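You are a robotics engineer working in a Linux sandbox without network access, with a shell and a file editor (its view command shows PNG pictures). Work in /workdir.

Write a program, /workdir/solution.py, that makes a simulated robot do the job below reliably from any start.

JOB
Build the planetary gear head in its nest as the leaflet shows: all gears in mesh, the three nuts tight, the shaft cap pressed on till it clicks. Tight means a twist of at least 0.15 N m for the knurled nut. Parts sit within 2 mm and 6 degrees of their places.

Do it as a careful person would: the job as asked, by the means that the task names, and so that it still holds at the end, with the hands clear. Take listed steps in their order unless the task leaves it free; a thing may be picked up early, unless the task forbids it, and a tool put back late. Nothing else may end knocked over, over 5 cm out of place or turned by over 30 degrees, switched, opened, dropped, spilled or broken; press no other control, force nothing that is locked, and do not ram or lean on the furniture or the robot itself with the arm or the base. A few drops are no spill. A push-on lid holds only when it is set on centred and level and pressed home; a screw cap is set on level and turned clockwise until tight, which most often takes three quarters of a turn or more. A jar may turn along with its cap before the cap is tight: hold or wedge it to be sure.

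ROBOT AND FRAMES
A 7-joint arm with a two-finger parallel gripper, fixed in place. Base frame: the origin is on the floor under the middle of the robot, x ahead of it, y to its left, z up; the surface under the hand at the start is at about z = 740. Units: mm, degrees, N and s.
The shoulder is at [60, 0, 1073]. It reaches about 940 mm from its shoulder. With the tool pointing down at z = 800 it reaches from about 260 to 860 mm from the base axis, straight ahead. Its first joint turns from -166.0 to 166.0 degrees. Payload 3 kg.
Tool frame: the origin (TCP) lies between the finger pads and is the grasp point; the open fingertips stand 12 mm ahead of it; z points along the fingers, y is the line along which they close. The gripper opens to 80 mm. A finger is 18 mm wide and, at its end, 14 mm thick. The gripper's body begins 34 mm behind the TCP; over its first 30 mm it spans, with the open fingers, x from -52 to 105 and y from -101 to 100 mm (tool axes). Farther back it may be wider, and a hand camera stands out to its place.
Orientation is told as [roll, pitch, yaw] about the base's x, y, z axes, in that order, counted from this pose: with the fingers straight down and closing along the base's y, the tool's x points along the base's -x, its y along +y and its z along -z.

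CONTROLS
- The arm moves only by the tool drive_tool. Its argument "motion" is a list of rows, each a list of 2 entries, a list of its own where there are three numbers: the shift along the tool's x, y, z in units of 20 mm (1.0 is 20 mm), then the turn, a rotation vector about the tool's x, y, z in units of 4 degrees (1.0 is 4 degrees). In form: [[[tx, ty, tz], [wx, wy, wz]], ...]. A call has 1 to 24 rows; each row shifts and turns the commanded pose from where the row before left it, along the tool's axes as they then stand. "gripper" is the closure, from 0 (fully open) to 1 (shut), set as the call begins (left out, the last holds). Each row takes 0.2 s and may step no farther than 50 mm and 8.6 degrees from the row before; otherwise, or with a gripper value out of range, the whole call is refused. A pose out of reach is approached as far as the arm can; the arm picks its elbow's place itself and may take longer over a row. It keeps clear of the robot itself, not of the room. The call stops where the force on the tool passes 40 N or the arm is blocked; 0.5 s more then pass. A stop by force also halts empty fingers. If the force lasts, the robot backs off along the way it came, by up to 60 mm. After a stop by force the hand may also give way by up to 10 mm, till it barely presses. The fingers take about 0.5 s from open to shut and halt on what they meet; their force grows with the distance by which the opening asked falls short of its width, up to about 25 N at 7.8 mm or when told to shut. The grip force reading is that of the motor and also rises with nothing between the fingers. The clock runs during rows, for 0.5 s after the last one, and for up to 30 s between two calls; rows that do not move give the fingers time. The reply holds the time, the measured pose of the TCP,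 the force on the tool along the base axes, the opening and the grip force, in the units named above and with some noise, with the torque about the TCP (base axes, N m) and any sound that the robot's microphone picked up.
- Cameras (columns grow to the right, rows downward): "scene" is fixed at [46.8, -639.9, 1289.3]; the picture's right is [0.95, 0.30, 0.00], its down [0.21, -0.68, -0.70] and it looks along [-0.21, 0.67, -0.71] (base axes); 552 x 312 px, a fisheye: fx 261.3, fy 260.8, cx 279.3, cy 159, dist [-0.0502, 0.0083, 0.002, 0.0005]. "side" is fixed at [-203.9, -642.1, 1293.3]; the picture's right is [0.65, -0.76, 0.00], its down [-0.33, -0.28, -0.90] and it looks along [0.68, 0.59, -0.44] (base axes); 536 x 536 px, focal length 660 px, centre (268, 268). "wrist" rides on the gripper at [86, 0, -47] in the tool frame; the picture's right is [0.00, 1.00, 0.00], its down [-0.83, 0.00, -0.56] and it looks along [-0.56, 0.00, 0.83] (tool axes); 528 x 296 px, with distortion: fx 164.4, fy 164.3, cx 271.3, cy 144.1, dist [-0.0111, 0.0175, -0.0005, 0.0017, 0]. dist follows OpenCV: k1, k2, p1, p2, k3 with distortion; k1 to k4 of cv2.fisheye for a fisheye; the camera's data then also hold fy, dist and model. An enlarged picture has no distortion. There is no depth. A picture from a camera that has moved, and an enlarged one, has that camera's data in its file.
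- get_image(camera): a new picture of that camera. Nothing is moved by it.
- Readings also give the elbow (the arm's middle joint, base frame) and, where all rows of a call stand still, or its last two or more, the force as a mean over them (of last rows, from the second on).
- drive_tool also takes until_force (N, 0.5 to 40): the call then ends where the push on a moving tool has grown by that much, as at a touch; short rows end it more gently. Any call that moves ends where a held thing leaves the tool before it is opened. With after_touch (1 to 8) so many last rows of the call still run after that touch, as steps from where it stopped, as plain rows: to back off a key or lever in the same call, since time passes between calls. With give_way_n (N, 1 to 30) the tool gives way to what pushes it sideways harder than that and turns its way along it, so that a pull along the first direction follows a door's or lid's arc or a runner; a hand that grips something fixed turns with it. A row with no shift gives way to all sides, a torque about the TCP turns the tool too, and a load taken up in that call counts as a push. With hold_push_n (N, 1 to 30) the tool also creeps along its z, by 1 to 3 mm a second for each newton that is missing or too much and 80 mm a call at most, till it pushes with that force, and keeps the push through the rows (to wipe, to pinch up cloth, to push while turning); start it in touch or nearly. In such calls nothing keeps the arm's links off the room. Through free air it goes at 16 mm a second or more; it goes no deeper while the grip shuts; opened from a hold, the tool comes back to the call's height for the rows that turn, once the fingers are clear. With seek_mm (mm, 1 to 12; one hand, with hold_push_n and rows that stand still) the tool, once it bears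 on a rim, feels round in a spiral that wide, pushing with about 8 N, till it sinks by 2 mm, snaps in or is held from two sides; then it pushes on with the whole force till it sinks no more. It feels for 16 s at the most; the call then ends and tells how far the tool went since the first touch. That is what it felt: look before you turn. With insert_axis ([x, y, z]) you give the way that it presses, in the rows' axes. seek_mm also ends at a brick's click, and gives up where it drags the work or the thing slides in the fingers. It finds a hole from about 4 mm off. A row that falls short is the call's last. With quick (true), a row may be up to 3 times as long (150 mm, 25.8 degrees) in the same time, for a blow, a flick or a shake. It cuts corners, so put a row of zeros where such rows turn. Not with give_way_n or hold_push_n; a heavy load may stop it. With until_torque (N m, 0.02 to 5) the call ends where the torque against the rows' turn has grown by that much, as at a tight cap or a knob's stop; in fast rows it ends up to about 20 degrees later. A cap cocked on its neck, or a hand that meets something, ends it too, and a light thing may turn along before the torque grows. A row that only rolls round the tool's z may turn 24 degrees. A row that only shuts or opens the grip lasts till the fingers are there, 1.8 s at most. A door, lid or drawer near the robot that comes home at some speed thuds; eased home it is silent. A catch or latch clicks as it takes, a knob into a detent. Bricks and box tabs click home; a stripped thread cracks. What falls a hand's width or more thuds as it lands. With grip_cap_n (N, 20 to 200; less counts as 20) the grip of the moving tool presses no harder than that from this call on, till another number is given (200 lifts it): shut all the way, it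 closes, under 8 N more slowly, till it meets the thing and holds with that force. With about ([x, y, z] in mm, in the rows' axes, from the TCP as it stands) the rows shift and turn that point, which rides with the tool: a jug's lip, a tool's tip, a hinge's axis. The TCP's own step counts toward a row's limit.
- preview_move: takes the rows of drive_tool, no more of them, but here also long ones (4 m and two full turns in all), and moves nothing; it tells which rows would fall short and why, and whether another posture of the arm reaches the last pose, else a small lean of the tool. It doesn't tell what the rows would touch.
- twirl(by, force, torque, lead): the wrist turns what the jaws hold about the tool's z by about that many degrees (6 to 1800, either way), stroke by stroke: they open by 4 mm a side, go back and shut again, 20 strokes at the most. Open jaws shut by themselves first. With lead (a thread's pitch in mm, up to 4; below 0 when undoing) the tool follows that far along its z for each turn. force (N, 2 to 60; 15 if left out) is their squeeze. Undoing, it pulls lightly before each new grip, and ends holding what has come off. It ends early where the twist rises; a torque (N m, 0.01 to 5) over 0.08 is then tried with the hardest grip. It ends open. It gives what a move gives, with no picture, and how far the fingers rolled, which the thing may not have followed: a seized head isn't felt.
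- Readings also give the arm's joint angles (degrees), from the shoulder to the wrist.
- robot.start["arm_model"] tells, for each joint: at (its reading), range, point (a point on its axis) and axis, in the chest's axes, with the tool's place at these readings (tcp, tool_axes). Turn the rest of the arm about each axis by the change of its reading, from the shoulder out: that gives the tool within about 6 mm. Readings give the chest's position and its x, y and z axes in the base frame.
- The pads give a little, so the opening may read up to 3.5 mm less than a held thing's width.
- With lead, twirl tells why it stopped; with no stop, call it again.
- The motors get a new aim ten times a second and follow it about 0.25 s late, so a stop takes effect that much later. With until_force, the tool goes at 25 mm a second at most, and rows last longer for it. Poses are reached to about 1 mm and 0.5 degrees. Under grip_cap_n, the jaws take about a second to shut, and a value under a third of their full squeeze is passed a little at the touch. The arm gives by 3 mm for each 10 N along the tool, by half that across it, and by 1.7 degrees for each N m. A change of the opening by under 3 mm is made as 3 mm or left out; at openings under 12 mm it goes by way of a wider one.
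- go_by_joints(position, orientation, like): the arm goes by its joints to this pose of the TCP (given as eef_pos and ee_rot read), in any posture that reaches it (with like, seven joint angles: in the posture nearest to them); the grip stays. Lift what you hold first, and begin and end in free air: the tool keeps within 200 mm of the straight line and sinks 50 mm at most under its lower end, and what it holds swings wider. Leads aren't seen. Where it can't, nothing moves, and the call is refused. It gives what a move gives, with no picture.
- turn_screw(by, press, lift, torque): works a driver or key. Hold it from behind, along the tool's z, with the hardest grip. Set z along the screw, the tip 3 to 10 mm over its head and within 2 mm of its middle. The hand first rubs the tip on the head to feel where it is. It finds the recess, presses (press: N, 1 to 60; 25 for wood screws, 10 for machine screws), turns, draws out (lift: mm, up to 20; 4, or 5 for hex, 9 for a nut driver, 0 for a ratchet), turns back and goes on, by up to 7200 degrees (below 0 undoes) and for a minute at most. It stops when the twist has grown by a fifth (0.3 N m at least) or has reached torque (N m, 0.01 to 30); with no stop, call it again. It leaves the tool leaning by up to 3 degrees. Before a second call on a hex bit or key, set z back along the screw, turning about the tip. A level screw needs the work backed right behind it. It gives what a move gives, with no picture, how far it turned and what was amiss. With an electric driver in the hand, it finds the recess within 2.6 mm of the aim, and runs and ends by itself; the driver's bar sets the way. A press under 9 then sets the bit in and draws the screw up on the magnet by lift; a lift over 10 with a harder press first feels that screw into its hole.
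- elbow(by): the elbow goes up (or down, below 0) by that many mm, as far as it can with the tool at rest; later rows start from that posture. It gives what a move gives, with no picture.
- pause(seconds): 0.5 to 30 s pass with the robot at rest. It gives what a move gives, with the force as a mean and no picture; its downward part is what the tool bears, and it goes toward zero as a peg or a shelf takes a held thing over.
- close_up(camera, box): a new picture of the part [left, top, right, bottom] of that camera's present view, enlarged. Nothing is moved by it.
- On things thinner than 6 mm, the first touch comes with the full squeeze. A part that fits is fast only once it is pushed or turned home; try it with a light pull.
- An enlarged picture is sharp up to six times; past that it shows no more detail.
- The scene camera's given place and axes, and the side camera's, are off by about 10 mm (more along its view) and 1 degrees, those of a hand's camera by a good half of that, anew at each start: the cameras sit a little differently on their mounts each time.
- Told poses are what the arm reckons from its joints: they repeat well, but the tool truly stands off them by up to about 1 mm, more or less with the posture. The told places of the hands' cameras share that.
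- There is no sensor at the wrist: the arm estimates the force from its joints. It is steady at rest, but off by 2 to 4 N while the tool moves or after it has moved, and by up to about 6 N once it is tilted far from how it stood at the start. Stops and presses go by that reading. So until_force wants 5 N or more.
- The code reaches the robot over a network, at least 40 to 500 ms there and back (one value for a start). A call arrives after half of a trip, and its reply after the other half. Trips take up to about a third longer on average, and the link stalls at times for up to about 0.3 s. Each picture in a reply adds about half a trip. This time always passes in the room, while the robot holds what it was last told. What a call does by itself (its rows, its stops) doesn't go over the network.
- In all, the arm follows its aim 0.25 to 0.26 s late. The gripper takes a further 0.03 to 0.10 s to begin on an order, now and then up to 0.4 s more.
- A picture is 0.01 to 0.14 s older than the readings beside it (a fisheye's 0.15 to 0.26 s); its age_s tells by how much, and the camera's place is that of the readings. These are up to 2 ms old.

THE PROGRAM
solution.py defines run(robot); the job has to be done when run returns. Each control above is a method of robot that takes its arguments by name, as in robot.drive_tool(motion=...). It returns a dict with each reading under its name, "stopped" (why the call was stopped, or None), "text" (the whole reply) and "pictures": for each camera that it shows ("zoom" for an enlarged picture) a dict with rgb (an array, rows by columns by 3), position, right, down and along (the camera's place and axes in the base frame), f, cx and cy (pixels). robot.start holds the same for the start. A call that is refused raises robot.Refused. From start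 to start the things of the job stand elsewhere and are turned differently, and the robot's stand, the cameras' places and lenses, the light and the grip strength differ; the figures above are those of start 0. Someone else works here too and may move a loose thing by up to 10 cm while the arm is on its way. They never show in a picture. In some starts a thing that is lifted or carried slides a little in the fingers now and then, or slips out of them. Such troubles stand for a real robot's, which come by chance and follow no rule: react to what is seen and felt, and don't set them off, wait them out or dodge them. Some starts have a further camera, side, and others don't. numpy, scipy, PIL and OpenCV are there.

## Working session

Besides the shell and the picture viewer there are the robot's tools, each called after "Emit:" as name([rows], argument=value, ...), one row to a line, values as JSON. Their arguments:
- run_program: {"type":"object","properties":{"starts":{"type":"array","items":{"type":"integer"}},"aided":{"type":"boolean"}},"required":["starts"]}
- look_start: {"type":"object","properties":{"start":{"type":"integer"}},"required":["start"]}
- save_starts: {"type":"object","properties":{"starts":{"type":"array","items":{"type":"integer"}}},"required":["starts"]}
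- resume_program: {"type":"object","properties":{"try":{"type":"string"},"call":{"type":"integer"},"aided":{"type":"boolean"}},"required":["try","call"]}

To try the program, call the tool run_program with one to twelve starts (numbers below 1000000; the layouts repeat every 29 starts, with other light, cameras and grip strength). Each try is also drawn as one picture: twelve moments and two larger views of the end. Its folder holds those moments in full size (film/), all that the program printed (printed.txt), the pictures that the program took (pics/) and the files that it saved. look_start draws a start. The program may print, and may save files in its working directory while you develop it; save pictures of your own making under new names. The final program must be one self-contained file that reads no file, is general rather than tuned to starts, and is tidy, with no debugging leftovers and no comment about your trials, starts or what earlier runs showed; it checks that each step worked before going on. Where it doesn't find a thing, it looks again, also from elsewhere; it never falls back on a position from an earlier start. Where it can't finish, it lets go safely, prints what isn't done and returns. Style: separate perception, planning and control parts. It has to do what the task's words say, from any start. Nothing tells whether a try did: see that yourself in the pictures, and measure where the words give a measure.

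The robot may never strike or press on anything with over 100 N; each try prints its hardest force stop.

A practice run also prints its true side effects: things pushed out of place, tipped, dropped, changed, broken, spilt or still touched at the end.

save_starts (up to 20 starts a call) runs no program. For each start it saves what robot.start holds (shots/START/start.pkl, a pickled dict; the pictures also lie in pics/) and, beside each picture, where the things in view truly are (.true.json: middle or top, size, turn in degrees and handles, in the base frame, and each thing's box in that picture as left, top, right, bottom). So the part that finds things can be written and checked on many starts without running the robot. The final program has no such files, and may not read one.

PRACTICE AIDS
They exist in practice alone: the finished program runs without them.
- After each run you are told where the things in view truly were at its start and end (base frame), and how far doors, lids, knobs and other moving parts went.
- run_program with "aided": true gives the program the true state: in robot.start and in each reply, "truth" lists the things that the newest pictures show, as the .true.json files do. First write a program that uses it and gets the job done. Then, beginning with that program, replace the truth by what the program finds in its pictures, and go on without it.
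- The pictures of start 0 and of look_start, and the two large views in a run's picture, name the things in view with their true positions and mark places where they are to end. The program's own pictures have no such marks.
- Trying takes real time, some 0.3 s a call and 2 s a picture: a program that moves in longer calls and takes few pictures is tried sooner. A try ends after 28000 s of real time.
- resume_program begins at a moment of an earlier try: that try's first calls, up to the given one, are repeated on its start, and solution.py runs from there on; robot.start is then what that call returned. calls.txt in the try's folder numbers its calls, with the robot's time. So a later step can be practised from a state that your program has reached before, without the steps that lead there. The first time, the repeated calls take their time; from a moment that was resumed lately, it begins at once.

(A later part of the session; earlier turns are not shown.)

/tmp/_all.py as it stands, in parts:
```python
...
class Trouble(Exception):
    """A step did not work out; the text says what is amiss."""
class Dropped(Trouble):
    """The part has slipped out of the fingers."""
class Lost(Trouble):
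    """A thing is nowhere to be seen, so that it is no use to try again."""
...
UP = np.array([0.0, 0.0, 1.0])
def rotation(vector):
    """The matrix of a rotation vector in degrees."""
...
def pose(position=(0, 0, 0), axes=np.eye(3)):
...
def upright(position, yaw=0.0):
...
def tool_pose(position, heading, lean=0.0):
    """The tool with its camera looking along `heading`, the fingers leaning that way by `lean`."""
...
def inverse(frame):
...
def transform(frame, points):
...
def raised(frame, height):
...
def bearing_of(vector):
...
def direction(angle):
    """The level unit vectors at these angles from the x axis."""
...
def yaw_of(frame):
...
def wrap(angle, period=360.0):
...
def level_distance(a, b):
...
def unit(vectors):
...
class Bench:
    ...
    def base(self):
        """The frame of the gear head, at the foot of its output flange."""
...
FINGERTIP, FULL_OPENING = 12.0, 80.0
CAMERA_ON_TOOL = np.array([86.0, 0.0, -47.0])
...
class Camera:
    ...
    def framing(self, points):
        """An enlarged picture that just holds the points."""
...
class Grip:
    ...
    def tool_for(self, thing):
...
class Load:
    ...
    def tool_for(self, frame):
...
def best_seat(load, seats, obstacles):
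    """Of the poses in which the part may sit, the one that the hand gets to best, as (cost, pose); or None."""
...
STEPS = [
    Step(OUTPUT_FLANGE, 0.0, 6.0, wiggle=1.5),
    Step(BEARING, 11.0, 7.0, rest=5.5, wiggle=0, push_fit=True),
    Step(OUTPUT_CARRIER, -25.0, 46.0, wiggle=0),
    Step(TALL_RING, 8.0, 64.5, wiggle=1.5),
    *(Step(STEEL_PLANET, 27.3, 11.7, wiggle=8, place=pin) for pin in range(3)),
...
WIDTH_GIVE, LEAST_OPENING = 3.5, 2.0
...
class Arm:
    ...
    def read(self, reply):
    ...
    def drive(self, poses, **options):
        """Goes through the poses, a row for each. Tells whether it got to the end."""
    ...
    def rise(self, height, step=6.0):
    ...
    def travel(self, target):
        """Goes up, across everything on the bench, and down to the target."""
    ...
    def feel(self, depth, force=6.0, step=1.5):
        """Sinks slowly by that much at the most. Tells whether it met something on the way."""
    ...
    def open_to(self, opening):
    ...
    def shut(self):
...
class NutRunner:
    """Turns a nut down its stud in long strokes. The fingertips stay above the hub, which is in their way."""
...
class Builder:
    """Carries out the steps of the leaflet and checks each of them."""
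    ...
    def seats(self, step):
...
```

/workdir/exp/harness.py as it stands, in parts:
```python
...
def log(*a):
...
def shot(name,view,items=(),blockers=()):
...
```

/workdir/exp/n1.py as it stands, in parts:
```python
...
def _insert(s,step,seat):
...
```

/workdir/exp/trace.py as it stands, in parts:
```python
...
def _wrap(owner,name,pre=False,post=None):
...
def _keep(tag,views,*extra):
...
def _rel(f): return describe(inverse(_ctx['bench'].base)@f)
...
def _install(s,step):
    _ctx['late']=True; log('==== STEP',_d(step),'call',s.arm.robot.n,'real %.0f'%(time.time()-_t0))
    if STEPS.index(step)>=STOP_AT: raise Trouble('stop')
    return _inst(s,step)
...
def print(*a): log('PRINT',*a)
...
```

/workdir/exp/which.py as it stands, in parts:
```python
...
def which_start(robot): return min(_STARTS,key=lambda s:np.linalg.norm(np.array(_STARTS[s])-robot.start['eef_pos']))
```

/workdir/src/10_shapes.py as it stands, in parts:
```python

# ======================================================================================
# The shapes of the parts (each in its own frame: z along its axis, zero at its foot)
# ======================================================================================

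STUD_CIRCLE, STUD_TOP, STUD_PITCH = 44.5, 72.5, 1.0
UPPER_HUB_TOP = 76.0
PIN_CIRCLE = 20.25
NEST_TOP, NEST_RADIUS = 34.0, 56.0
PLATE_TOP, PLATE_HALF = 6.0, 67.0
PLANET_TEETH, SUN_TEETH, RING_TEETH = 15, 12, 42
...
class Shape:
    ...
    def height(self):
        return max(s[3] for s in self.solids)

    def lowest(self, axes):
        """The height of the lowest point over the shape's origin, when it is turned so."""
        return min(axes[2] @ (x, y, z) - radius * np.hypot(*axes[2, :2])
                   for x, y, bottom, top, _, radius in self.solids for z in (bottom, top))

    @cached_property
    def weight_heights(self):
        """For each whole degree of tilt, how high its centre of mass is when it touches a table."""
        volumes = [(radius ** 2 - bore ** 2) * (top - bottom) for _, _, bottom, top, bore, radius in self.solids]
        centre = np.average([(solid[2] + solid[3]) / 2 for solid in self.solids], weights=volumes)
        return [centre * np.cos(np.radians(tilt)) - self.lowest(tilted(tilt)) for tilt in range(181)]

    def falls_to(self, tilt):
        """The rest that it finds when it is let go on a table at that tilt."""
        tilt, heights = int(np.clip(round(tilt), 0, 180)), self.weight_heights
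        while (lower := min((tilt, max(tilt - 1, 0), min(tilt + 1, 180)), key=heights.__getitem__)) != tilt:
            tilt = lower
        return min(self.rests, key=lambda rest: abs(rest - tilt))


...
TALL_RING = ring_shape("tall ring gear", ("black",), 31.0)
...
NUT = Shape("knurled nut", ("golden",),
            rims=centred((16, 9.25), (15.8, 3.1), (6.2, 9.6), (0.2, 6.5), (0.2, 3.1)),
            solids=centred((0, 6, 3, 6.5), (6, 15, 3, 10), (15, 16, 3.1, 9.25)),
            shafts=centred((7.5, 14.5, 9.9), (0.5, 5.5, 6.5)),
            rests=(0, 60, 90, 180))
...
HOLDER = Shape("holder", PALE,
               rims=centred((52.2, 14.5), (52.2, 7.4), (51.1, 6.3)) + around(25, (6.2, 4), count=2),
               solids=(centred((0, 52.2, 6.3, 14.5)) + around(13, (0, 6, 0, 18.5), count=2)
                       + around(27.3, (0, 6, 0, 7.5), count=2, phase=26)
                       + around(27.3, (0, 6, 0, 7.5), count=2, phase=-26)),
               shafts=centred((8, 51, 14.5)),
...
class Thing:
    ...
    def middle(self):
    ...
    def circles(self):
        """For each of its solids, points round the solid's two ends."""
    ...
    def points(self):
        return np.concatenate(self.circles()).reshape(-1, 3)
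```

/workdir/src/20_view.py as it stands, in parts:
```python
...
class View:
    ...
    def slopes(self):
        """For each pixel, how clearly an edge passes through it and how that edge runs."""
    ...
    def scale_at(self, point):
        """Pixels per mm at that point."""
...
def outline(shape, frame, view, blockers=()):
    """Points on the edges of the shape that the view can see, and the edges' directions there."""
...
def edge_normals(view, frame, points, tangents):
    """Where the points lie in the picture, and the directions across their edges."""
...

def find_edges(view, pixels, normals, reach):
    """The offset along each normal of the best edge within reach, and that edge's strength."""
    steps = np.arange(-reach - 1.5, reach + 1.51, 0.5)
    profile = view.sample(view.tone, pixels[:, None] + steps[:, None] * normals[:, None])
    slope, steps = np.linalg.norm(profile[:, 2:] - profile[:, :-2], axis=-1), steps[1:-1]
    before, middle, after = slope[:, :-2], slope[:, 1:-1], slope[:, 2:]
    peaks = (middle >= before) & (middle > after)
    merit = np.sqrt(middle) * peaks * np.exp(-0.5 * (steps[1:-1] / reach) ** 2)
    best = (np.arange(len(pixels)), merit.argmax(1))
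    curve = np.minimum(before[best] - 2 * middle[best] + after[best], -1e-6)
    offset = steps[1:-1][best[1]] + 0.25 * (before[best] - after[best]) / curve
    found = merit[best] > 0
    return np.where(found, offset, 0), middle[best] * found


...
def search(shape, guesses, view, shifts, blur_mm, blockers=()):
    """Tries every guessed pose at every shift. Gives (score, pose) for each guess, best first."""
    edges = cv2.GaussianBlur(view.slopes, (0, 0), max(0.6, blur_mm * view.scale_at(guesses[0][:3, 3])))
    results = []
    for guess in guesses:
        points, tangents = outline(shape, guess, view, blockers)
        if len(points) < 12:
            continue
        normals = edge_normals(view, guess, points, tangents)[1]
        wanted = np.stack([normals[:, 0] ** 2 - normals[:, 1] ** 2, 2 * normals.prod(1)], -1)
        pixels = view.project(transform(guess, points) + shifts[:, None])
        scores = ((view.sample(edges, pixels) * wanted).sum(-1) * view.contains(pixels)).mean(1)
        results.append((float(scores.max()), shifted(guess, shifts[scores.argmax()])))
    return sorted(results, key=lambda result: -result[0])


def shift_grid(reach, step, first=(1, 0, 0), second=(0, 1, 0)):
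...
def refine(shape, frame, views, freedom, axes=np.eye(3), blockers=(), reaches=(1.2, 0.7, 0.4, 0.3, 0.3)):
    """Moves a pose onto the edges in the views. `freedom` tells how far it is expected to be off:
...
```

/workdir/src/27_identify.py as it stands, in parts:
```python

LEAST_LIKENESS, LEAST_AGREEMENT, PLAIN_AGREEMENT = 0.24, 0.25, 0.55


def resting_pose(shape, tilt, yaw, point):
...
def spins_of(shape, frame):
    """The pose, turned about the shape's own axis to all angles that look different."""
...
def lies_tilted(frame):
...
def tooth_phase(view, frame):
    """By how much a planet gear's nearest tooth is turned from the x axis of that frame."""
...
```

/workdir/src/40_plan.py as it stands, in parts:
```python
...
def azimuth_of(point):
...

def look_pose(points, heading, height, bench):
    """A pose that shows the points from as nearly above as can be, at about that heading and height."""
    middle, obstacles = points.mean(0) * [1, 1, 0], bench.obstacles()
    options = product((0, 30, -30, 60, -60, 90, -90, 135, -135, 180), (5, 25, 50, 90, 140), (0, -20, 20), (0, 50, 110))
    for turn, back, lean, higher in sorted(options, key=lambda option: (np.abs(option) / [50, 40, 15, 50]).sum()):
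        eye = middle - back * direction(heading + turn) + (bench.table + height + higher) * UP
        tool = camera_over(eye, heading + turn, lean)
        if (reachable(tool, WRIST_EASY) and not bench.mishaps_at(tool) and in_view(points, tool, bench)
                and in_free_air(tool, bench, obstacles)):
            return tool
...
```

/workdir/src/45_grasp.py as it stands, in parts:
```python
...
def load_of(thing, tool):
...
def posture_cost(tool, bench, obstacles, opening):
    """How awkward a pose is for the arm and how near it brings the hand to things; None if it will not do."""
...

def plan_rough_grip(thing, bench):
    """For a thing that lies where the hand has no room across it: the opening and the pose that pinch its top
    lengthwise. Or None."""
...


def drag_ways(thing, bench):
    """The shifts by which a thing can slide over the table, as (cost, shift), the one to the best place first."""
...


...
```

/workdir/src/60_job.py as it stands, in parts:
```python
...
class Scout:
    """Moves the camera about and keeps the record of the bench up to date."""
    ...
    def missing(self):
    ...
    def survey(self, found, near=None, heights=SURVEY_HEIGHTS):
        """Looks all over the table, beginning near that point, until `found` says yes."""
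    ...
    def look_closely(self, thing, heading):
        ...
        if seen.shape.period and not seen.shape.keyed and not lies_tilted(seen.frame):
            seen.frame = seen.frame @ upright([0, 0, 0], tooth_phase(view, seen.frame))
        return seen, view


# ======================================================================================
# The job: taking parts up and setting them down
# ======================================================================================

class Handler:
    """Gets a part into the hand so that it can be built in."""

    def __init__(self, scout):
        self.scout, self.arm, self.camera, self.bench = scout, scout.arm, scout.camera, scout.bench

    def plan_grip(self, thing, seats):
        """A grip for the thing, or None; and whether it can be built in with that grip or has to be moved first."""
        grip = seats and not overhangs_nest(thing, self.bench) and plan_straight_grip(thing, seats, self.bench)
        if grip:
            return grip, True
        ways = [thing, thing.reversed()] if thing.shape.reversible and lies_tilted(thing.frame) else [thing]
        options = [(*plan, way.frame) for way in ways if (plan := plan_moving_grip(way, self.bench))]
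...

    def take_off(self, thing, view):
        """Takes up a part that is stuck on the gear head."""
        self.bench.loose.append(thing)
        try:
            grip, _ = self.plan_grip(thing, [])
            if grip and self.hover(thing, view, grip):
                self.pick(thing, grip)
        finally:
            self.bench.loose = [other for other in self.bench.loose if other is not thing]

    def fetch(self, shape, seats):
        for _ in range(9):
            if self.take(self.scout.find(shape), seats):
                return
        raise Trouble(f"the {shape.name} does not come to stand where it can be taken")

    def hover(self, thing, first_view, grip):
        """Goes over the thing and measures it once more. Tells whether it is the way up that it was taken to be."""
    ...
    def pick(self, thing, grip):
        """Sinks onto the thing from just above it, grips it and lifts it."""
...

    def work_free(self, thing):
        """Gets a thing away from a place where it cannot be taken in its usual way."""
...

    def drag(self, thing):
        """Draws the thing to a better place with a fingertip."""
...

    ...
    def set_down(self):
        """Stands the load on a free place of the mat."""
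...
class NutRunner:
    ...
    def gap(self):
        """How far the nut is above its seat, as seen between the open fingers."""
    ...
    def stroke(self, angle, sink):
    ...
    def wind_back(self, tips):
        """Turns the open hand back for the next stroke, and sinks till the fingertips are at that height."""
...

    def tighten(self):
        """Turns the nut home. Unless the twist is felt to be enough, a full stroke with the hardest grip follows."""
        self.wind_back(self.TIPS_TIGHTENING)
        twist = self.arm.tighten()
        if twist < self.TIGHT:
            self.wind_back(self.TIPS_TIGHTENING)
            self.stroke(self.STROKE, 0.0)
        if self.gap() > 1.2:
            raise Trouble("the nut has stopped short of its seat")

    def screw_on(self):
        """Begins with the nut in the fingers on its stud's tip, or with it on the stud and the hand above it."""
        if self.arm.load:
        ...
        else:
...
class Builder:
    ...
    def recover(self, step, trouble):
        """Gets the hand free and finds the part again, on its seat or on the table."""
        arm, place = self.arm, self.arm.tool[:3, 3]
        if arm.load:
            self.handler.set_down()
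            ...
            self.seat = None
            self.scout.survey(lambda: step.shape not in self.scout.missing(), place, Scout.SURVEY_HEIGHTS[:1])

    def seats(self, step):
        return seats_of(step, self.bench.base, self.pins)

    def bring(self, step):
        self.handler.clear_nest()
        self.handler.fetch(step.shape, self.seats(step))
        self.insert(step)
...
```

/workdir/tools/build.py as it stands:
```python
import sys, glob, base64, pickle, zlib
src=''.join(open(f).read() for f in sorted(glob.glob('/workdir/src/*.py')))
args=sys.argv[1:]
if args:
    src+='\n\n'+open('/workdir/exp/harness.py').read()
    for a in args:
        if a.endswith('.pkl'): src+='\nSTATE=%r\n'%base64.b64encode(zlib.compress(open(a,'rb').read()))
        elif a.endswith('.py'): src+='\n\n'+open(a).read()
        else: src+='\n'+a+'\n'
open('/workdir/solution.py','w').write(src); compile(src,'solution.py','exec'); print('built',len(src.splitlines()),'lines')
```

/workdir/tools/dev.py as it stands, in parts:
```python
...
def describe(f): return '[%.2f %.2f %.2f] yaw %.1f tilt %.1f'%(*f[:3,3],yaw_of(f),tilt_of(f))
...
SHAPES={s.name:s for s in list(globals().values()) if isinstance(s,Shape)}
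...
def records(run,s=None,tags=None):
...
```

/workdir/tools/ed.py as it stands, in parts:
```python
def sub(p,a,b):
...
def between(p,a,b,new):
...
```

```bash
cd /workdir && cat > src/28_stray.py <<'EOF'


def leaning_axes(shape):
    """Axes for all the ways in which the shape may lean, some degrees apart."""
    step = 10 if shape.radius + shape.height > 45 else 18
    return [rotation([0, 0, yaw]) @ rotation([0, tilt, 0]) for tilt in range(0, 91 if shape.reversible else 181, step)
            for yaw in np.arange(0, 360, step / max(np.sin(np.radians(tilt)), 0.01))]


def forget_edges(view, things):
    """Takes the edges of these things out of the view's slopes, so that no search is drawn to them."""
    for thing in things:
        points, tangents = outline(thing.shape, thing.frame, view, [other for other in things if other is not thing])
        pixels, normals = edge_normals(view, thing.frame, points, tangents)
        known, width = np.zeros_like(view.slopes), round(1.3 * view.scale_at(thing.middle))
        for pixel, run in zip(pixels, edge_runs(normals)):
            cv2.circle(known, np.round(pixel).astype(int).tolist(), width, run.tolist(), -1)
        view.slopes[(view.slopes * known).sum(2) > 0.7 * np.linalg.norm(view.slopes, axis=2)] = 0


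def fit_askew(shape, guess, views, blockers):
    """Carries a pose that fits the first view along its line of sight to where it fits the others too.
    Gives how well it lies on the edges of all views then, and the pose."""
    ray = np.arange(-32, 32, 0.7)[:, None] * unit(views[0].eye - Thing(shape, guess).middle)
    fits = []
    for _, frame in [found for view in views[1:] for found in search(shape.core, [guess], view, ray, 0.9)]:
        frame = refine(shape.core, frame, views, [3, 3, 3, 8, 8, 0], frame[:3, :3], blockers, (3, 2, 1.5, 1, 0.7))
        for _, frame in search(shape, spins_of(shape, frame), views[0], np.zeros((1, 3)), 0.6, blockers)[:1]:
            frame = refine(shape, frame, views, [2, 2, 2, 4, 4, 4 * shape.keyed], frame[:3, :3], blockers)
            scores = [found[0] for view in views for found in search(shape, [frame], view, np.zeros((1, 3)), 0.2, blockers)]
            fits.append((sum(scores) / len(views), frame))
    return max(fits, key=lambda fit: fit[0], default=(0.0, guess))


def find_askew(shape, views, point, others):
    """A part of that shape that is caught in any pose on the other things about a point of the table; or None.
    The first view is from far above, so that the part's height matters little in it."""
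    for view in views:
        forget_edges(view, others)
    top = max([thing.top - point[2] for thing in others], default=0) + 20
    heights = np.arange(12, top + 10, 22 if shape.radius > 20 else 40)
    guesses = [pose(point + height * UP - shape.height / 2 * axes[:, 2], axes)
               for axes, height in product(leaning_axes(shape), heights)]
    found = search(shape.core, guesses, views[0], shift_grid(STRAY_REACH, 1 + shape.radius / 50), 0.9)
    score, frame = max((fit_askew(shape, guess, views, others) for _, guess in found[:30]),
                       key=lambda fit: fit[0], default=(0.0, None))
    return Thing(shape, frame) if score > LEAST_AGREEMENT else None
EOF
python3 - <<'EOF'
exec(open('/workdir/tools/ed.py').read())
sub('20_view.py','''def find_edges(view''','''def edge_runs(normals):
    """How the edges with these normals run, in the form of a view's slopes."""
    return np.stack([normals[:, 0] ** 2 - normals[:, 1] ** 2, 2 * normals.prod(1)], -1)


def find_edges(view''')
sub('20_view.py','''        normals = edge_normals(view, guess, points, tangents)[1]
        wanted = np.stack([normals[:, 0] ** 2 - normals[:, 1] ** 2, 2 * normals.prod(1)], -1)
''','''        wanted = edge_runs(edge_normals(view, guess, points, tangents)[1])
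''')
sub('10_shapes.py','''    def lowest(self, axes):''','''    @cached_property
    def core(self):
        """The shape without what stands off its axis, so that it looks the same however it is turned."""
        rims, solids, shafts = ([row for row in rows if row[:2] == (0, 0)] for rows in (self.rims, self.solids, self.shafts))
        return Shape(self.name, self.colours, rims, solids, shafts)

    def lowest(self, axes):''')
sub('27_identify.py','LEAST_LIKENESS, LEAST_AGREEMENT, PLAIN_AGREEMENT = 0.24, 0.25, 0.55\n','LEAST_LIKENESS, LEAST_AGREEMENT, PLAIN_AGREEMENT = 0.24, 0.25, 0.55\nSTRAY_REACH = 66.0\n')
EOF
cat > tools/t_stray.py <<'EOF'
exec(open('/workdir/tools/dev.py').read())
n=0
for r in records(41,251,['measure']):
    name,f=r.extra; sh=SHAPES[name]; t=Thing(sh,f)
    if n%3: n+=1; continue
    n+=1
    others=[o for o in r.bench.fixed+r.bench.loose if level_distance(o.middle,t.middle)>5 and level_distance(o.middle,t.middle)<120]
    t0=time.time(); p=np.array([t.middle[0]+10,t.middle[1]-7,r.bench.table])
    g=find_askew(sh,r.views,p,others)
    print(name,describe(f),'->',g and describe(g.frame),'%.0fs'%(time.time()-t0),flush=True)
EOF
timeout 550 python3 tools/t_stray.py
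```

```text
output flange [289.66 399.94 740.50] yaw 70.4 tilt 0.0 -> [289.64 399.76 740.66] yaw 70.3 tilt 0.2 69s
output carrier [367.65 609.37 740.50] yaw -169.1 tilt 0.0 -> [367.69 609.55 740.43] yaw -49.1 tilt 0.2 170s
steel planet gear [364.55 705.00 740.50] yaw 2.7 tilt 0.0 -> [364.49 705.08 740.57] yaw -10.6 tilt 0.8 5s
stage carrier [666.57 208.62 740.50] yaw 119.5 tilt 0.0 -> [666.48 208.70 740.81] yaw -120.6 tilt 0.2 80s
nylon planet gear [544.14 176.37 740.50] yaw 1.2 tilt 0.0 -> [544.03 176.49 740.47] yaw -0.1 tilt 0.5 5s
input flange [810.18 31.69 740.50] yaw 103.0 tilt 0.0 -> [809.90 31.57 741.01] yaw -137.0 tilt 0.2 28s
knurled nut [716.63 120.95 740.50] yaw -0.0 tilt 0.0 -> [716.57 120.99 740.67] yaw -23.4 tilt 0.1 10s
shaft cap [535.04 338.85 754.84] yaw -0.0 tilt 180.0 -> [535.02 338.96 741.15] yaw -68.8 tilt 1.1 25s
```

```bash
cd /workdir && python3 - <<'EOF'
exec(open('/workdir/tools/ed.py').read())
sub('10_shapes.py','''        rims, solids, shafts = ([row for row in rows if row[:2] == (0, 0)] for rows in (self.rims, self.solids, self.shafts))
        return Shape(self.name, self.colours, rims, solids, shafts)
''','''        return Shape(self.name, self.colours, *([row for row in rows if row[:2] == (0, 0)]
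                                                for rows in (self.rims, self.solids, self.shafts)))
''')
sub('10_shapes.py','''        return np.concatenate(self.circles()).reshape(-1, 3)
''','''        return np.concatenate(self.circles()).reshape(-1, 3)

    def skin(self):
        """Points all over the inner and outer walls of its solids."""
        ring = direction(np.arange(0, 360, 10))
        return transform(self.frame, np.concatenate([[x, y, z] + radius * ring
                                                     for x, y, bottom, top, *radii in self.shape.solids
                                                     for z in np.linspace(bottom, top, 2 + int((top - bottom) / 3))
                                                     for radius in radii]))
''')
sub('28_stray.py','''            scores = [found[0] for view in views for found in search(shape, [frame], view, np.zeros((1, 3)), 0.2, blockers)]
''','''            scores = [score for view in views for score, _ in search(shape, [frame], view, NO_SHIFT, 0.2, blockers)]
''')
sub('28_stray.py','views[0], np.zeros((1, 3)), 0.6','views[0], NO_SHIFT, 0.6')
sub('27_identify.py','STRAY_REACH = 66.0\n','')
s=open('/workdir/src/28_stray.py').read()
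open('/workdir/src/28_stray.py','w').write('''

# ======================================================================================
# Perception: a fallen part that has not come to rest on the table
# ======================================================================================

STRAY_REACH = 66.0
NO_SHIFT = np.zeros((1, 3))
'''+s)
sub('40_plan.py','''def look_pose(points, heading, height, bench):
    """A pose that shows the points from as nearly above as can be, at about that heading and height."""
    middle, obstacles = points.mean(0) * [1, 1, 0], bench.obstacles()
''','''def look_pose(points, heading, height, bench, stand_off=0.0):
    """A pose that shows the points, at about that heading and height, from as little more than
    `stand_off` aside of them as can be."""
    middle, obstacles = points.mean(0) * [1, 1, 0], bench.obstacles()
''')
sub('40_plan.py','middle - back * direction','middle - (stand_off + back) * direction')
between('45_grasp.py','def plan_rough_grip','def drag_ways','''def plan_rough_grip(thing, turns, bench):
    """For a thing that cannot be taken in its usual way: the opening and the pose that pinch its top, with the
    hand turned from its axis by one of these angles. Or None."""
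    points, obstacles, options = thing.skin(), bench.obstacles(without=thing), []
    for turn, depth in product(turns, (12, 8)):
        tips, heading = max(thing.top - depth, thing.floor + 1.5), bearing_of(thing.frame[:3, 2]) + turn
        level = upright(points[points[:, 2] > tips].mean(0), heading)
        band = transform(inverse(level), points[points[:, 2] > tips - 6])
        ends = band[np.abs(band[:, 0]) < 13, 1]
        tool = tool_pose([*transform(level, [0, (ends.min() + ends.max()) / 2, 0])[:2], tips + FINGERTIP], heading)
        opening = round(np.ptp(ends)) + 9
        if opening <= FULL_OPENING and (cost := posture_cost(tool, bench, obstacles, opening)) is not None:
            options.append((cost + opening / 2 - 2 * depth, (opening, tool)))
    return min(options, key=lambda option: option[0], default=(0, None))[1]


''')
between('60_job.py','    def work_free(self, thing):','    def drag(self','''    def pinch(self, thing, opening, tool):
        """Takes the thing up by its top, however it may hang then."""
        arm = self.arm
        arm.open_to(opening)
        arm.travel(raised(tool, 18))
        if arm.feel(18, 8.0, 3.0) and arm.tool[2, 3] > tool[2, 3] + 4:
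            raise Trouble(f"the fingers met something on their way to the {thing.shape.name}")
        arm.shut()
        if arm.opening < LEAST_OPENING:
            raise Trouble(f"the fingers did not get hold of the {thing.shape.name}")
        self.bench.loose.remove(thing)
        arm.load = replace(load_of(thing, arm.tool), askew=True)
        arm.rise(14, 3.5)

    def work_free(self, thing):
        """Gets a thing away from a place where it cannot be taken in its usual way."""
        lengthwise = lies_tilted(thing.frame) and plan_rough_grip(thing, (90, 270), self.bench)
        if lengthwise:
            self.pinch(thing, *lengthwise)
            self.set_down()
        else:
            self.drag(thing)

    def free_stray(self, shape, place):
        """Looks for a part that has fallen on the gear head, or on something about that place, and sets it down."""
        found = self.scout.find_stray(shape, self.bench.nest[:3, 3]) or self.scout.find_stray(shape, place)
        if found:
            self.take_off(*found)
            self.set_down()

''')
between('60_job.py','    def take_off(self, thing, view):','    def fetch(self','''    def take_off(self, thing, view):
        """Takes up a part that is stuck on the gear head or caught on something else."""
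        bench = self.bench
        bench.loose.append(thing)
        try:
            grip, _ = self.plan_grip(thing, [])
            rough = lies_tilted(thing.frame) and plan_rough_grip(thing, range(0, 360, 15), bench)
            if rough and (bench.mishaps or not grip):
                self.pinch(thing, *rough)
            elif grip and self.hover(thing, view, grip):
                self.pick(thing, grip)
            else:
                raise Trouble(f"the hand cannot get at the {thing.shape.name}")
        finally:
            bench.loose = [other for other in bench.loose if other is not thing]

''')
sub('60_job.py','''            seen.frame = seen.frame @ upright([0, 0, 0], tooth_phase(view, seen.frame))
        return seen, view
''','''            seen.frame = seen.frame @ upright([0, 0, 0], tooth_phase(view, seen.frame))
        return seen, view

    def find_stray(self, shape, place):
        """Looks from several sides for a part that is caught on something about that place.
        Gives it and a view of it; or None."""
        bench, views = self.bench, []
        point = np.array([*place[:2], bench.table])
        near = [thing for thing in bench.fixed + bench.loose
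                if level_distance(thing.middle, point) < STRAY_REACH + shape.radius + thing.shape.radius]
        top = max([thing.top - bench.table for thing in near], default=0.0) + 20
        room = point + (STRAY_REACH + shape.radius / 2) * direction(np.arange(0, 360, 30)) + top / 2 * UP
        self.arm.open_to(FULL_OPENING)
        for turn, height, stand_off in ((0, 380, 0), (-70, top + 140, 90), (70, top + 140, 90), (180, top + 140, 90)):
            with suppress(Trouble):
                self.arm.travel(look_pose(room, azimuth_of(point) + turn, height, bench, stand_off))
                views.append(self.camera.framing(room))
        thing = len(views) > 1 and find_askew(shape, views, point, top, near)
        return thing and (thing, views[-1])
''')
sub('28_stray.py','''def find_askew(shape, views, point, others):
    """A part of that shape that is caught in any pose on the other things about a point of the table; or None.
    The first view is from far above, so that the part's height matters little in it."""
''','''def find_askew(shape, views, point, top, others):
    """A part of that shape that is caught in any pose on the other things, up to `top` above a point of the table;
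    or None. The first view is from far above, so that the part's height matters little in it."""
''')
sub('28_stray.py','''    top = max([thing.top - point[2] for thing in others], default=0) + 20
''','')
sub('60_job.py','''            self.scout.survey(lambda: step.shape not in self.scout.missing(), place, Scout.SURVEY_HEIGHTS[:1])

''','''            self.scout.survey(lambda: step.shape not in self.scout.missing(), place, Scout.SURVEY_HEIGHTS[:1])
        if len(bench.mishaps) > 2:
            bench.loose = [thing for thing in bench.loose
                           if thing.shape is not step.shape or level_distance(thing.middle, place) > STRAY_REACH]
        if step.shape in self.scout.missing():
            self.handler.free_stray(step.shape, place)

''')
sub('60_job.py','''        arm, place = self.arm, self.arm.tool[:3, 3]
        if arm.load:''','''        arm, bench, place = self.arm, self.bench, self.arm.tool[:3, 3]
        if arm.load:''')
sub('60_job.py','''"""Gets the hand free and finds the part again, on its seat or on the table."""''','''"""Gets the hand free and finds the part again: on its seat, on the table or caught on something."""''')
between('60_job.py','    def tighten(self):','    def screw_on','''    def tighten(self):
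        """Turns the nut home until the twist rises, and then on with the hardest grip until the fingers slip."""
        self.wind_back(self.TIPS_TIGHTENING)
        twist = self.arm.tighten()
        self.wind_back(self.TIPS_TIGHTENING)
        self.stroke(self.STROKE, 0.0)
        if self.gap() > 1.2:
            raise Trouble("the nut has stopped short of its seat")
        print(f"A nut is tight at {twist:.2f} N m." if twist >= self.TIGHT else
              "A nut is as tight as the fingers can turn it; its twist could not be read.")

''')
EOF
grep -n "plan_rough_grip" -r tools exp | head; cat tools/nuts.py; python3 tools/nuts.py 41 2>&1 | cut -c1-250 | head -40
```

```text
tools/allgrips.py:17:        rough=not g and lies_tilted(t.frame) and plan_rough_grip(t,b)
import glob,re,sys
for f in sorted(sum((glob.glob('/workdir/runs/%03d_*/out.txt'%int(r)) for r in sys.argv[1:]),[])):
    L=open(f).read().split('\n'); seq=[]
    for l in L:
        if l.startswith('==== STEP'):
            if seq and any('TW' in s for s in seq): print(f.split('/')[-2][-8:],' '.join(seq))
            seq=[]
        m=re.match(r'  seated knurled nut \[ *(\S+) +(\S+) +(\S+?) *\]',l)
        if m: seq.append(m[3])
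        m=re.search(r'twirl.*rolled: ([\d.]+) \| strokes: (\d+)(.*)',l)
        if m: seq.append('<TW %d/%s %s>'%(float(m[1]),m[2],'asked' if 'asked' in m[3] else (re.findall(r'\d\.\d+',m[3]) or ['none'])[0]))
        m=re.search(r'drive n(\d+) gripp=1 .*g(\d+)',l)
        if m and int(m[1])>3: seq.append('s%s'%m[1])
start233 s10 s16 4.85 s16 4.02 s16 3.26 s16 2.40 s16 1.63 s16 0.93 <TW 545/7 0.25> 0.24 0.40
start233 s9 s16 5.07 s16 4.22 s16 2.99 s16 2.29 s16 1.57 s15 0.74 <TW 356/4 0.27> 0.40 0.59
start233 s10 s16 4.85 s16 3.96 s16 3.30 s16 2.42 s16 1.66 s16 0.95 <TW 474/7 0.26> -0.06 0.12
start237 s10 s16 4.83 s16 4.18 s16 3.28 s16 2.72 s16 1.58 s15 0.79 <TW 350/4 0.29> 0.32 0.40
start237 s9 s16 4.57 s16 4.14 s16 3.19 s16 2.59 s16 1.74 s16 1.08 <TW 319/4 0.25> 0.40 0.55
start237 s9 s16 4.98 s16 3.93 s16 3.24 s16 2.24 s16 1.41 s13 1.21 s10 0.96 <TW 294/4 0.27> 0.13 -0.20
start240 s11 s16 4.57 s16 4.14 s16 3.28 s16 2.23 s16 1.91 s16 0.94 <TW 900/6 none> s16 0.43 0.60
start240 s9 s16 4.80 s16 4.14 s16 3.05 s16 2.13 s16 1.46 s13 0.67 <TW 900/6 none> s16 0.07 -0.04
start240 s10 s16 5.07 s16 3.94 s16 3.13 s16 2.36 s16 1.65 s16 0.52 <TW 499/5 0.29> -0.04 -0.19
start243 s10 s16 5.21 s16 4.61 s16 3.79 s16 2.90 s16 2.55 s16 1.35 s12 0.63 <TW 509/7 0.23> 0.43 0.39
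start243 s9 s16 5.22 s16 4.38 s16 3.45 s16 2.76 s16 1.78 s16 1.30 s11 0.52 <TW 137/3 0.22> 0.15 0.53
start243 s10 s16 5.28 s16 4.26 s16 3.81 s16 2.76 s16 2.16 s16 1.55 s15 0.59 <TW 519/7 0.28> -0.18 -0.39
start247 s10 s16 4.82 s16 3.74 s16 3.36 s16 2.23 s16 1.79 s16 0.56 <TW 329/4 0.27> 0.06 0.41
start247 s9 s16 5.07 s16 4.26 s16 3.58 s16 2.59 s16 1.91 s16 0.77 <TW 377/4 asked> -0.15 -0.05
start247 s10 s16 5.14 s16 4.17 s16 3.54 s16 2.61 s16 1.68 s16 0.87 <TW 391/4 0.28> -0.03 -0.25
start251 s10 s16 4.69 s16 4.35 s16 3.43 s16 2.57 s16 1.94 s16 1.18 s9 0.53 <TW 500/8 0.21> 0.24 0.51
start251 s8 s16 5.13 s16 4.35 s16 3.56 s16 2.42 s16 1.82 s16 1.32 s11 0.06 <TW 151/3 0.22> -0.44 -0.73
start251 s10 s16 5.12 s16 4.09 s16 3.74 s16 2.79 s16 1.89 s16 1.04 <TW 474/7 0.28> -0.12 -0.45
start256 s10 s16 5.32 s16 3.91 s16 3.27 s16 2.49 s16 1.82 s16 1.09 <TW 860/7 0.27> -0.19 -0.37
start256 s9 s16 4.77 s16 4.07 s16 3.09 s16 2.39 s16 1.60 s16 0.66 <TW 797/8 none> s16 0.06 0.28
start256 s10 s16 4.87 s16 4.26 s16 3.31 s16 2.62 s16 1.94 s16 0.89 <TW 331/4 0.20> -0.45 -1.01
start259 s9 s16 4.94 s16 4.75 s16 s16 4.52 s16 3.53 s16 2.88 s16 2.06 s16 1.09 <TW 689/6 0.27> 0.19 0.63
start259 s8 s16 5.01 s16 4.32 s16 3.55 s16 2.76 s16 2.05 s16 1.20 s10 0.40 <TW 187/3 0.28> 0.33 0.25
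start259 s10 s16 4.92 s16 4.44 s16 3.70 s16 2.64 s16 1.85 s16 0.99 <TW 900/8 none> s16 -0.27 -0.38
```

```bash
cd /workdir && grep -h "twirl" runs/041_start{240,256,259,233}/out.txt | sed 's/.*J7=/J7=/' | cut -c1-420; grep -l "Tz=" runs/*/out.txt | head -20
```

```text
J7=-2 fingers rolled: 900.0 | strokes: 6
J7=-7 fingers rolled: 900.0 | strokes: 6
J7=-36 fingers rolled: 499.0 | strokes: 5 | stopped: it turns too hard, or the strokes slip, at about 0.29 N m
J7=-12 fingers rolled: 860.0 | strokes: 7 | stopped: it turns too hard, or the strokes slip, at about 0.27 N m
J7=80 fingers rolled: 797.0 | strokes: 8
J7=-19 fingers rolled: 331.0 | strokes: 4 | stopped: it turns too hard, or the strokes slip, at about 0.20 N m
J7=-2 fingers rolled: 689.0 | strokes: 6 | stopped: it turns too hard, or the strokes slip, at about 0.27 N m
J7=25 fingers rolled: 187.0 | strokes: 3 | stopped: it turns too hard, or the strokes slip, at about 0.28 N m
J7=-4 fingers rolled: 900.0 | strokes: 8
J7=23 fingers rolled: 545.0 | strokes: 7 | stopped: it turns too hard, or the strokes slip, at about 0.25 N m
J7=2 fingers rolled: 356.0 | strokes: 4 | stopped: it turns too hard, or the strokes slip, at about 0.27 N m
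J7=-47 fingers rolled: 474.0 | strokes: 7 | stopped: it turns too hard, or the strokes slip, at about 0.26 N m
runs/031_start0/out.txt
runs/031_start1/out.txt
runs/031_start17/out.txt
runs/031_start21/out.txt
runs/031_start3/out.txt
runs/031_start5/out.txt
runs/031_start6/out.txt
runs/031_start9/out.txt
runs/032_start21/out.txt
runs/033_start21/out.txt
runs/034_start17/out.txt
runs/035_start21/out.txt
```

```bash
cd /workdir && for s in 0 1 17 5 6; do echo == $s; grep -B2 -A4 "twirl" runs/031_start$s/out.txt | grep "Tz=" | sed -E 's/\[[^]]*\] \[[^]]*\] //; s/J3=[-0-9]* //' | cut -c1-200 | head -16; done; cat runs/041_start240/printed.txt | tail -30 | cut -c1-300
```

```text
== 0
== 1
== 17
== 5
== 6
```

```bash
cd /workdir && grep -h "Tz=" runs/031_start{0,1,17}/out.txt | sed -E 's/\[[^]]*\] \[[^]]*\] //; s/J3=[-0-9]* //' | cut -c1-200 | tail -40; ls runs/041_start240 | grep -v jpg; grep -n -A12 "TWIST 0.0" runs/041_start240/out.txt | cut -c1-220 | head -30
```

```text
    .945 drive n2  t1657 F[1 1 0] w79.8 g0 J7=-116 Tz=-0.27 
    .947 drive n3  t1659 F[0 -1 0] w79.8 g0 J7=-117 Tz=-0.29 
    .948 drive n2  t1660 F[0 -1 0] w79.8 g0 J7=-117 Tz=-0.29 
    .949 drive n5  t1662 F[2 0 0] w79.8 g0 J7=-114 Tz=-0.25 
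    .950 drive n9  t1664 F[0 0 0] w79.8 g0 J7=-110 Tz=0.07 
    .952 drive n16  t1669 F[0 0 0] w79.8 g0 J7=-109 Tz=-0.15 
    .953 drive n2  t1670 F[1 0 0] w79.8 g0 J7=-109 Tz=-0.18 
    .955 drive n18  t1674 F[0 -1 -2] w79.8 g0 J7=-27 Tz=-0.12 
   #956 elbow n0 by=200 t1676 F[1 0 -1] w79.8 g0 J7=-31 Tz=-0.04 out of reach, approached as far as the arm can: row 1
    .957 drive n2  t1677 F[1 0 -1] w79.8 g0 J7=-31 Tz=-0.16 
    .959 drive n24  t1683 F[1 0 -2] w79.8 g0 J7=-56 Tz=-0.15 
    .960 drive n12  t1686 F[1 0 -2] w79.8 g0 J7=-65 Tz=-0.05 
    .961 drive n2  t1687 F[0 0 -2] w79.8 g0 J7=-65 Tz=-0.04 
    .963 drive n10  t1690 F[0 0 0] w79.8 g0 J7=-119 Tz=-0.05 
    .964 drive n2  t1691 F[1 0 0] w79.8 g0 J7=-119 Tz=-0.15 
    .967 drive n24  t1698 F[0 -1 0] w79.8 g0 J7=-111 Tz=-0.10 
    .968 drive n13  t1701 F[0 1 0] w79.8 g0 J7=-115 Tz=-0.13 
    .969 drive n2  t1702 F[0 1 0] w79.8 g0 J7=-115 Tz=-0.16 
    .971 drive n14  t1706 F[0 -1 1] w79.8 g0 J7=-169 Tz=-0.30 
    .972 drive n2  t1707 F[0 0 0] w79.8 g0 J7=-169 Tz=-0.26 
    .974 drive n17  t1712 F[0 0 0] w79.8 g0 J7=-114 Tz=-0.08 
    .975 drive n2  t1713 F[0 0 0] w79.8 g0 J7=-114 Tz=-0.14 
    .977 drive n24  t1719 F[2 0 0] w79.8 g0 J7=-110 Tz=-0.22 
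    .978 drive n11  t1722 F[1 0 -1] w79.8 g0 J7=-92 Tz=-0.14 
   #979 elbow n0 by=200 t1723 F[0 1 -1] w79.8 g0 J7=-97 Tz=-0.15 out of reach, approached as far as the arm can: row 1
    .980 drive n2  t1724 F[1 0 -1] w79.8 g0 J7=-97 Tz=-0.16 
    .982 drive n16  t1728 F[1 0 -1] w79.8 g0 J7=0 Tz=-0.16 
    .983 drive n2  t1729 F[1 1 -1] w79.8 g0 J7=0 Tz=-0.11 
    .985 drive n24  t1735 F[0 -1 0] w79.8 g0 J7=54 Tz=-0.33 
    .986 drive n9  t1737 F[0 -1 -1] w79.8 g0 J7=80 Tz=-0.09 
    .987 drive n2  t1738 F[-1 0 0] w79.8 g0 J7=80 Tz=-0.07 
    .988 drive n2  t1739 F[0 -1 -1] w79.8 g0 J7=80 Tz=-0.23 
    .990 drive n17  t1744 F[0 -1 0] w79.8 g0 J7=70 Tz=-0.22 
   #991 elbow n0 by=200 t1745 F[0 -1 0] w79.8 g0 J7=70 Tz=-0.24 out of reach, approached as far as the arm can: row 1
    .992 drive n2  t1746 F[1 -1 -1] w79.8 g0 J7=70 Tz=-0.16 
    .994 drive n24  t1751 F[-1 0 2] w79.8 g0 J7=66 Tz=-0.25 
    .995 drive n4  t1753 F[0 0 0] w79.8 g0 J7=64 Tz=-0.24 
    .996 drive n2  t1754 F[0 0 1] w79.8 g0 J7=64 Tz=-0.18 
    .998 drive n19  t1759 F[0 0 0] w79.8 g0 J7=1 Tz=0.06 
    .999 drive n2  t1760 F[0 -1 0] w79.8 g0 J7=1 Tz=0.03 
calls.txt
film
film.png
out.txt
pics
printed.txt
rec.pkl
solution.py
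1052:  TWIST 0.0
1053-    .694 drive n10  t1353 [356.0 427.2 863.4] [0.0 0.1 -107.0] F[0 0 1] w30.4 g0 J3=52 J7=-174 
1054-   #695 drive n16 gripp=1 t1357 [356.3 427.8 864.3] [-0.1 0.1 -37.1] F[1 1 2] w18.2 g34 J3=6 J7=94 
1055-   #696 drive n1 gripp=0.65 t1358 [356.3 427.7 864.3] [-0.1 0.1 -37.1] F[1 1 1] w28.1 g0 J3=6 J7=94 
1056-  seated knurled nut [-0.19 -0.16 0.43] yaw 0.0 tilt 0.3 score 0.87
1057-  shot 127 seated
1058-    .698 drive n5  t1360 [356.0 428.0 884.7] [0.0 0.1 -37.1] F[1 0 0] w28.1 g0 J3=7 J7=94 
1059-    .699 drive n3  t1361 [376.1 412.1 900.2] [0.0 0.2 -37.1] F[0 1 2] w28.1 g0 J3=6 J7=91 
1060-    .700 drive n2  t1362 [375.8 412.3 900.1] [-0.1 0.1 -37.0] F[0 1 2] w28.1 g0 J3=6 J7=91 
1061-   #701 drive n1 gripp=0 t1363 [375.8 412.3 900.1] [-0.1 0.1 -37.1] F[0 1 2] w79.8 g0 J3=6 J7=91 
1062-  seated knurled nut [-0.11 0.03 0.60] yaw 0.0 tilt 0.2 score 0.93
1063-  shot 128 seated
1064-==== STEP knurled nut/1 call 702 real 2209
--
1136:  TWIST 0.0
1137-    .755 drive n11  t1512 [281.9 407.5 864.6] [0.1 0.0 -101.8] F[0 1 1] w29.6 g0 J3=52 J7=-180 
1138-   #756 drive n16 gripp=1 t1516 [282.8 407.7 864.2] [0.1 -0.2 -32.0] F[2 3 1] w18.5 g34 J3=15 J7=97 
1139-   #757 drive n1 gripp=0.65 t1516 [282.1 407.0 864.2] [0.1 -0.2 -32.0] F[1 1 0] w28.3 g0 J3=15 J7=97 
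1140-  seated knurled nut [0.24 -0.13 0.07] yaw 0.0 tilt 0.0 score 0.96
1141-  shot 139 seated
1142-    .759 drive n5  t1518 [281.4 407.1 883.7] [0.1 -0.2 -32.0] F[0 0 0] w28.3 g0 J3=16 J7=96 
1143-    .760 drive n4  t1520 [303.4 394.1 901.0] [0.1 -0.1 -32.0] F[0 1 1] w28.3 g0 J3=14 J7=91 
1144-    .761 drive n2  t1520 [303.1 394.3 901.0] [0.1 -0.2 -32.0] F[-1 1 1] w28.3 g0 J3=14 J7=92 
1145-   #762 drive n1 gripp=0 t1522 [303.1 394.3 901.0] [0.1 -0.2 -32.0] F[-1 1 1] w79.8 g0 J3=14 J7=92 
1146-  seated knurled nut [0.28 0.22 -0.04] yaw 0.0 tilt 0.1 score 0.94
1147-  shot 140 seated
1148-==== STEP knurled nut/2 call 763 real 2883
```

```bash
cd /workdir && cat > exp/drop.py <<'EOF'
_FIRST={1:0,6:1,9:2,10:3,12:4,16:5,17:7,18:8,19:9,20:12,22:13,25:14}
_dropped=set(); _insert=Builder.insert
def _truth(name):
    T=_ctx['scout'].arm.robot.last.get('truth') or []
    T=T['things'] if isinstance(T,dict) and 'things' in T else T
    return T
def _dinsert(s,step):
    i=STEPS.index(step); me=which_start(s.arm.robot)
    if time.time()-_t0>3700: raise Lost('time')
    if i<_FIRST.get(me,0) or i in _dropped: return _insert(s,step)
    _dropped.add(i); rng=np.random.default_rng(me*100+i)
    arm,load=s.arm,s.arm.load
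    seat=best_seat(load,s.seats(step),s.bench.obstacles())[1]
    top=max(t.top for t in s.bench.fixed if t.shape is not HOLDER)
    off=rng.uniform(8,48)*direction(rng.uniform(0,360))
    f=upright([*(s.bench.base[:3,3]+off)[:2],top+14],yaw_of(seat)+rng.uniform(-15,15))
    log('DROP',step.shape.name,off[:2])
    arm.travel(load.tool_for(f)); arm.open_to(min(80,load.hold.width+14)); arm.drive([arm.goal]*4)
    raise Dropped('test drop')
Builder.insert=_dinsert
def _p_askew(r,sh,vs,p,top,others):
    log('  ASKEW',sh.name,r and _rel(r.frame),r and r.middle,'real %.0f'%(time.time()-_t0))
    T=_truth(sh.name); _keep('askew',vs,sh.name,p,top,r and r.frame,T)
    for v in vs: shot('askew',v,[(sh,r.frame)] if r else [],others)
_wrap(_G,'find_askew',post=_p_askew)
_fits=[]
_wrap(_G,'fit_askew',post=lambda r,*a:_fits.append(r[0]))
_wrap(_G,'find_askew',post=lambda r,*a:(log('  scores',np.round(_fits,2)),_fits.clear()))
_wrap(Handler,'pinch',pre=True); _wrap(Scout,'find_stray',pre=True)
NutRunner.tighten=lambda s:None
EOF
python3 tools/build.py exp/trace.py exp/which.py exp/drop.py "Builder.ATTEMPTS=6" && cat > tools/t_look.py <<'EOF'
exec(open('/workdir/tools/dev.py').read())
for s in (233,237,240,243,247,251,256,259):
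    R=[r for r in records(41,s,['seated'])]
    for r in (R[1],R[-1]):
        b=r.bench; point=np.array([*b.nest[:2,3],b.table]); out=[]
        for shape in (NUT,TALL_RING):
            near=[t for t in b.fixed+b.loose if level_distance(t.middle,point)<STRAY_REACH+shape.radius+t.shape.radius]
            top=max(t.top-b.table for t in near)+20
            room=point+(STRAY_REACH+shape.radius/2)*direction(np.arange(0,360,30))+top/2*UP
            for turn,height,so in ((0,380,0),(-70,top+140,90),(70,top+140,90),(180,top+140,90)):
                try:
                    t=look_pose(room,azimuth_of(point)+turn,height,b,so); e=transform(t,CAMERA_ON_TOOL)-point
                    out.append('%4.0f/%3.0f/%3.0f'%(wrap(bearing_of(-e)-azimuth_of(point)),np.hypot(*e[:2]),e[2]))
                except Trouble: out.append('none')
            out.append('|')
        print(s,*out)
EOF
python3 tools/t_look.py
```

```text
built 2949 lines
233   -0/ 50/380  -70/ 95/266   70/ 95/266 -180/ 95/266 |    0/  5/380  -70/ 95/266   70/ 95/266 -180/ 95/266 |
233   -0/ 50/380  -70/ 95/286   70/ 95/286 -180/ 95/286 |    0/  5/380  -70/ 95/286   70/ 95/286 -180/ 95/286 |
237   -0/ 50/380  -70/ 95/266   70/ 95/266 -180/ 95/266 |    0/  5/380  -70/ 95/266   70/ 95/266  180/ 95/266 |
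237   -0/ 50/380  -70/ 95/286   70/ 95/286 -180/ 95/286 |    0/  5/380  -70/ 95/286   70/ 95/286  180/ 95/286 |
240    0/ 50/380  -70/ 95/266   70/ 95/266  180/ 95/266 |    0/  5/380  -70/ 95/266   70/ 95/266  180/ 95/266 |
240    0/ 50/380  -70/ 95/286   70/ 95/286  180/ 95/286 |    0/  5/380  -70/ 95/286   70/ 95/286  180/ 95/286 |
243   -0/ 50/380  -70/ 95/266   70/ 95/266  180/ 95/266 |    0/  5/380  -70/ 95/266   70/ 95/266  180/ 95/266 |
243   -0/ 50/380  -70/ 95/286   70/ 95/286  180/ 95/286 |    0/  5/380  -70/ 95/286   70/ 95/286  180/ 95/286 |
247    0/ 50/380  -70/ 95/266   70/ 95/266  180/ 95/266 |   -0/  5/380  -70/ 95/266   70/ 95/266  180/ 95/266 |
247    0/ 50/380  -70/ 95/286   70/ 95/286  180/ 95/286 |   -0/  5/380  -70/ 95/286   70/ 95/286  180/ 95/286 |
251    0/ 50/380  -70/ 95/266   70/ 95/266 -180/ 95/266 |   -0/  5/380  -70/ 95/266   70/ 95/266 -180/ 95/266 |
251    0/ 50/380  -70/ 95/286   70/ 95/286 -180/ 95/286 |   -0/  5/380  -70/ 95/286   70/ 95/286 -180/ 95/286 |
256    0/ 50/380  -70/ 95/266   70/ 95/266  180/ 95/266 |    0/  5/380  -70/ 95/266   70/ 95/266  180/ 95/266 |
256    0/ 50/380  -70/ 95/286   70/ 95/286  180/ 95/286 |    0/  5/380  -70/ 95/286   70/ 95/286  180/ 95/286 |
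259    0/ 50/380  -70/ 95/266   70/ 95/266 -180/ 95/266 |    0/  5/380  -70/ 95/266   70/ 95/266 -180/ 95/266 |
259    0/ 50/380  -70/ 95/286   70/ 95/286 -180/ 95/286 |    0/  5/380  -70/ 95/286   70/ 95/286 -180/ 95/286 |
```

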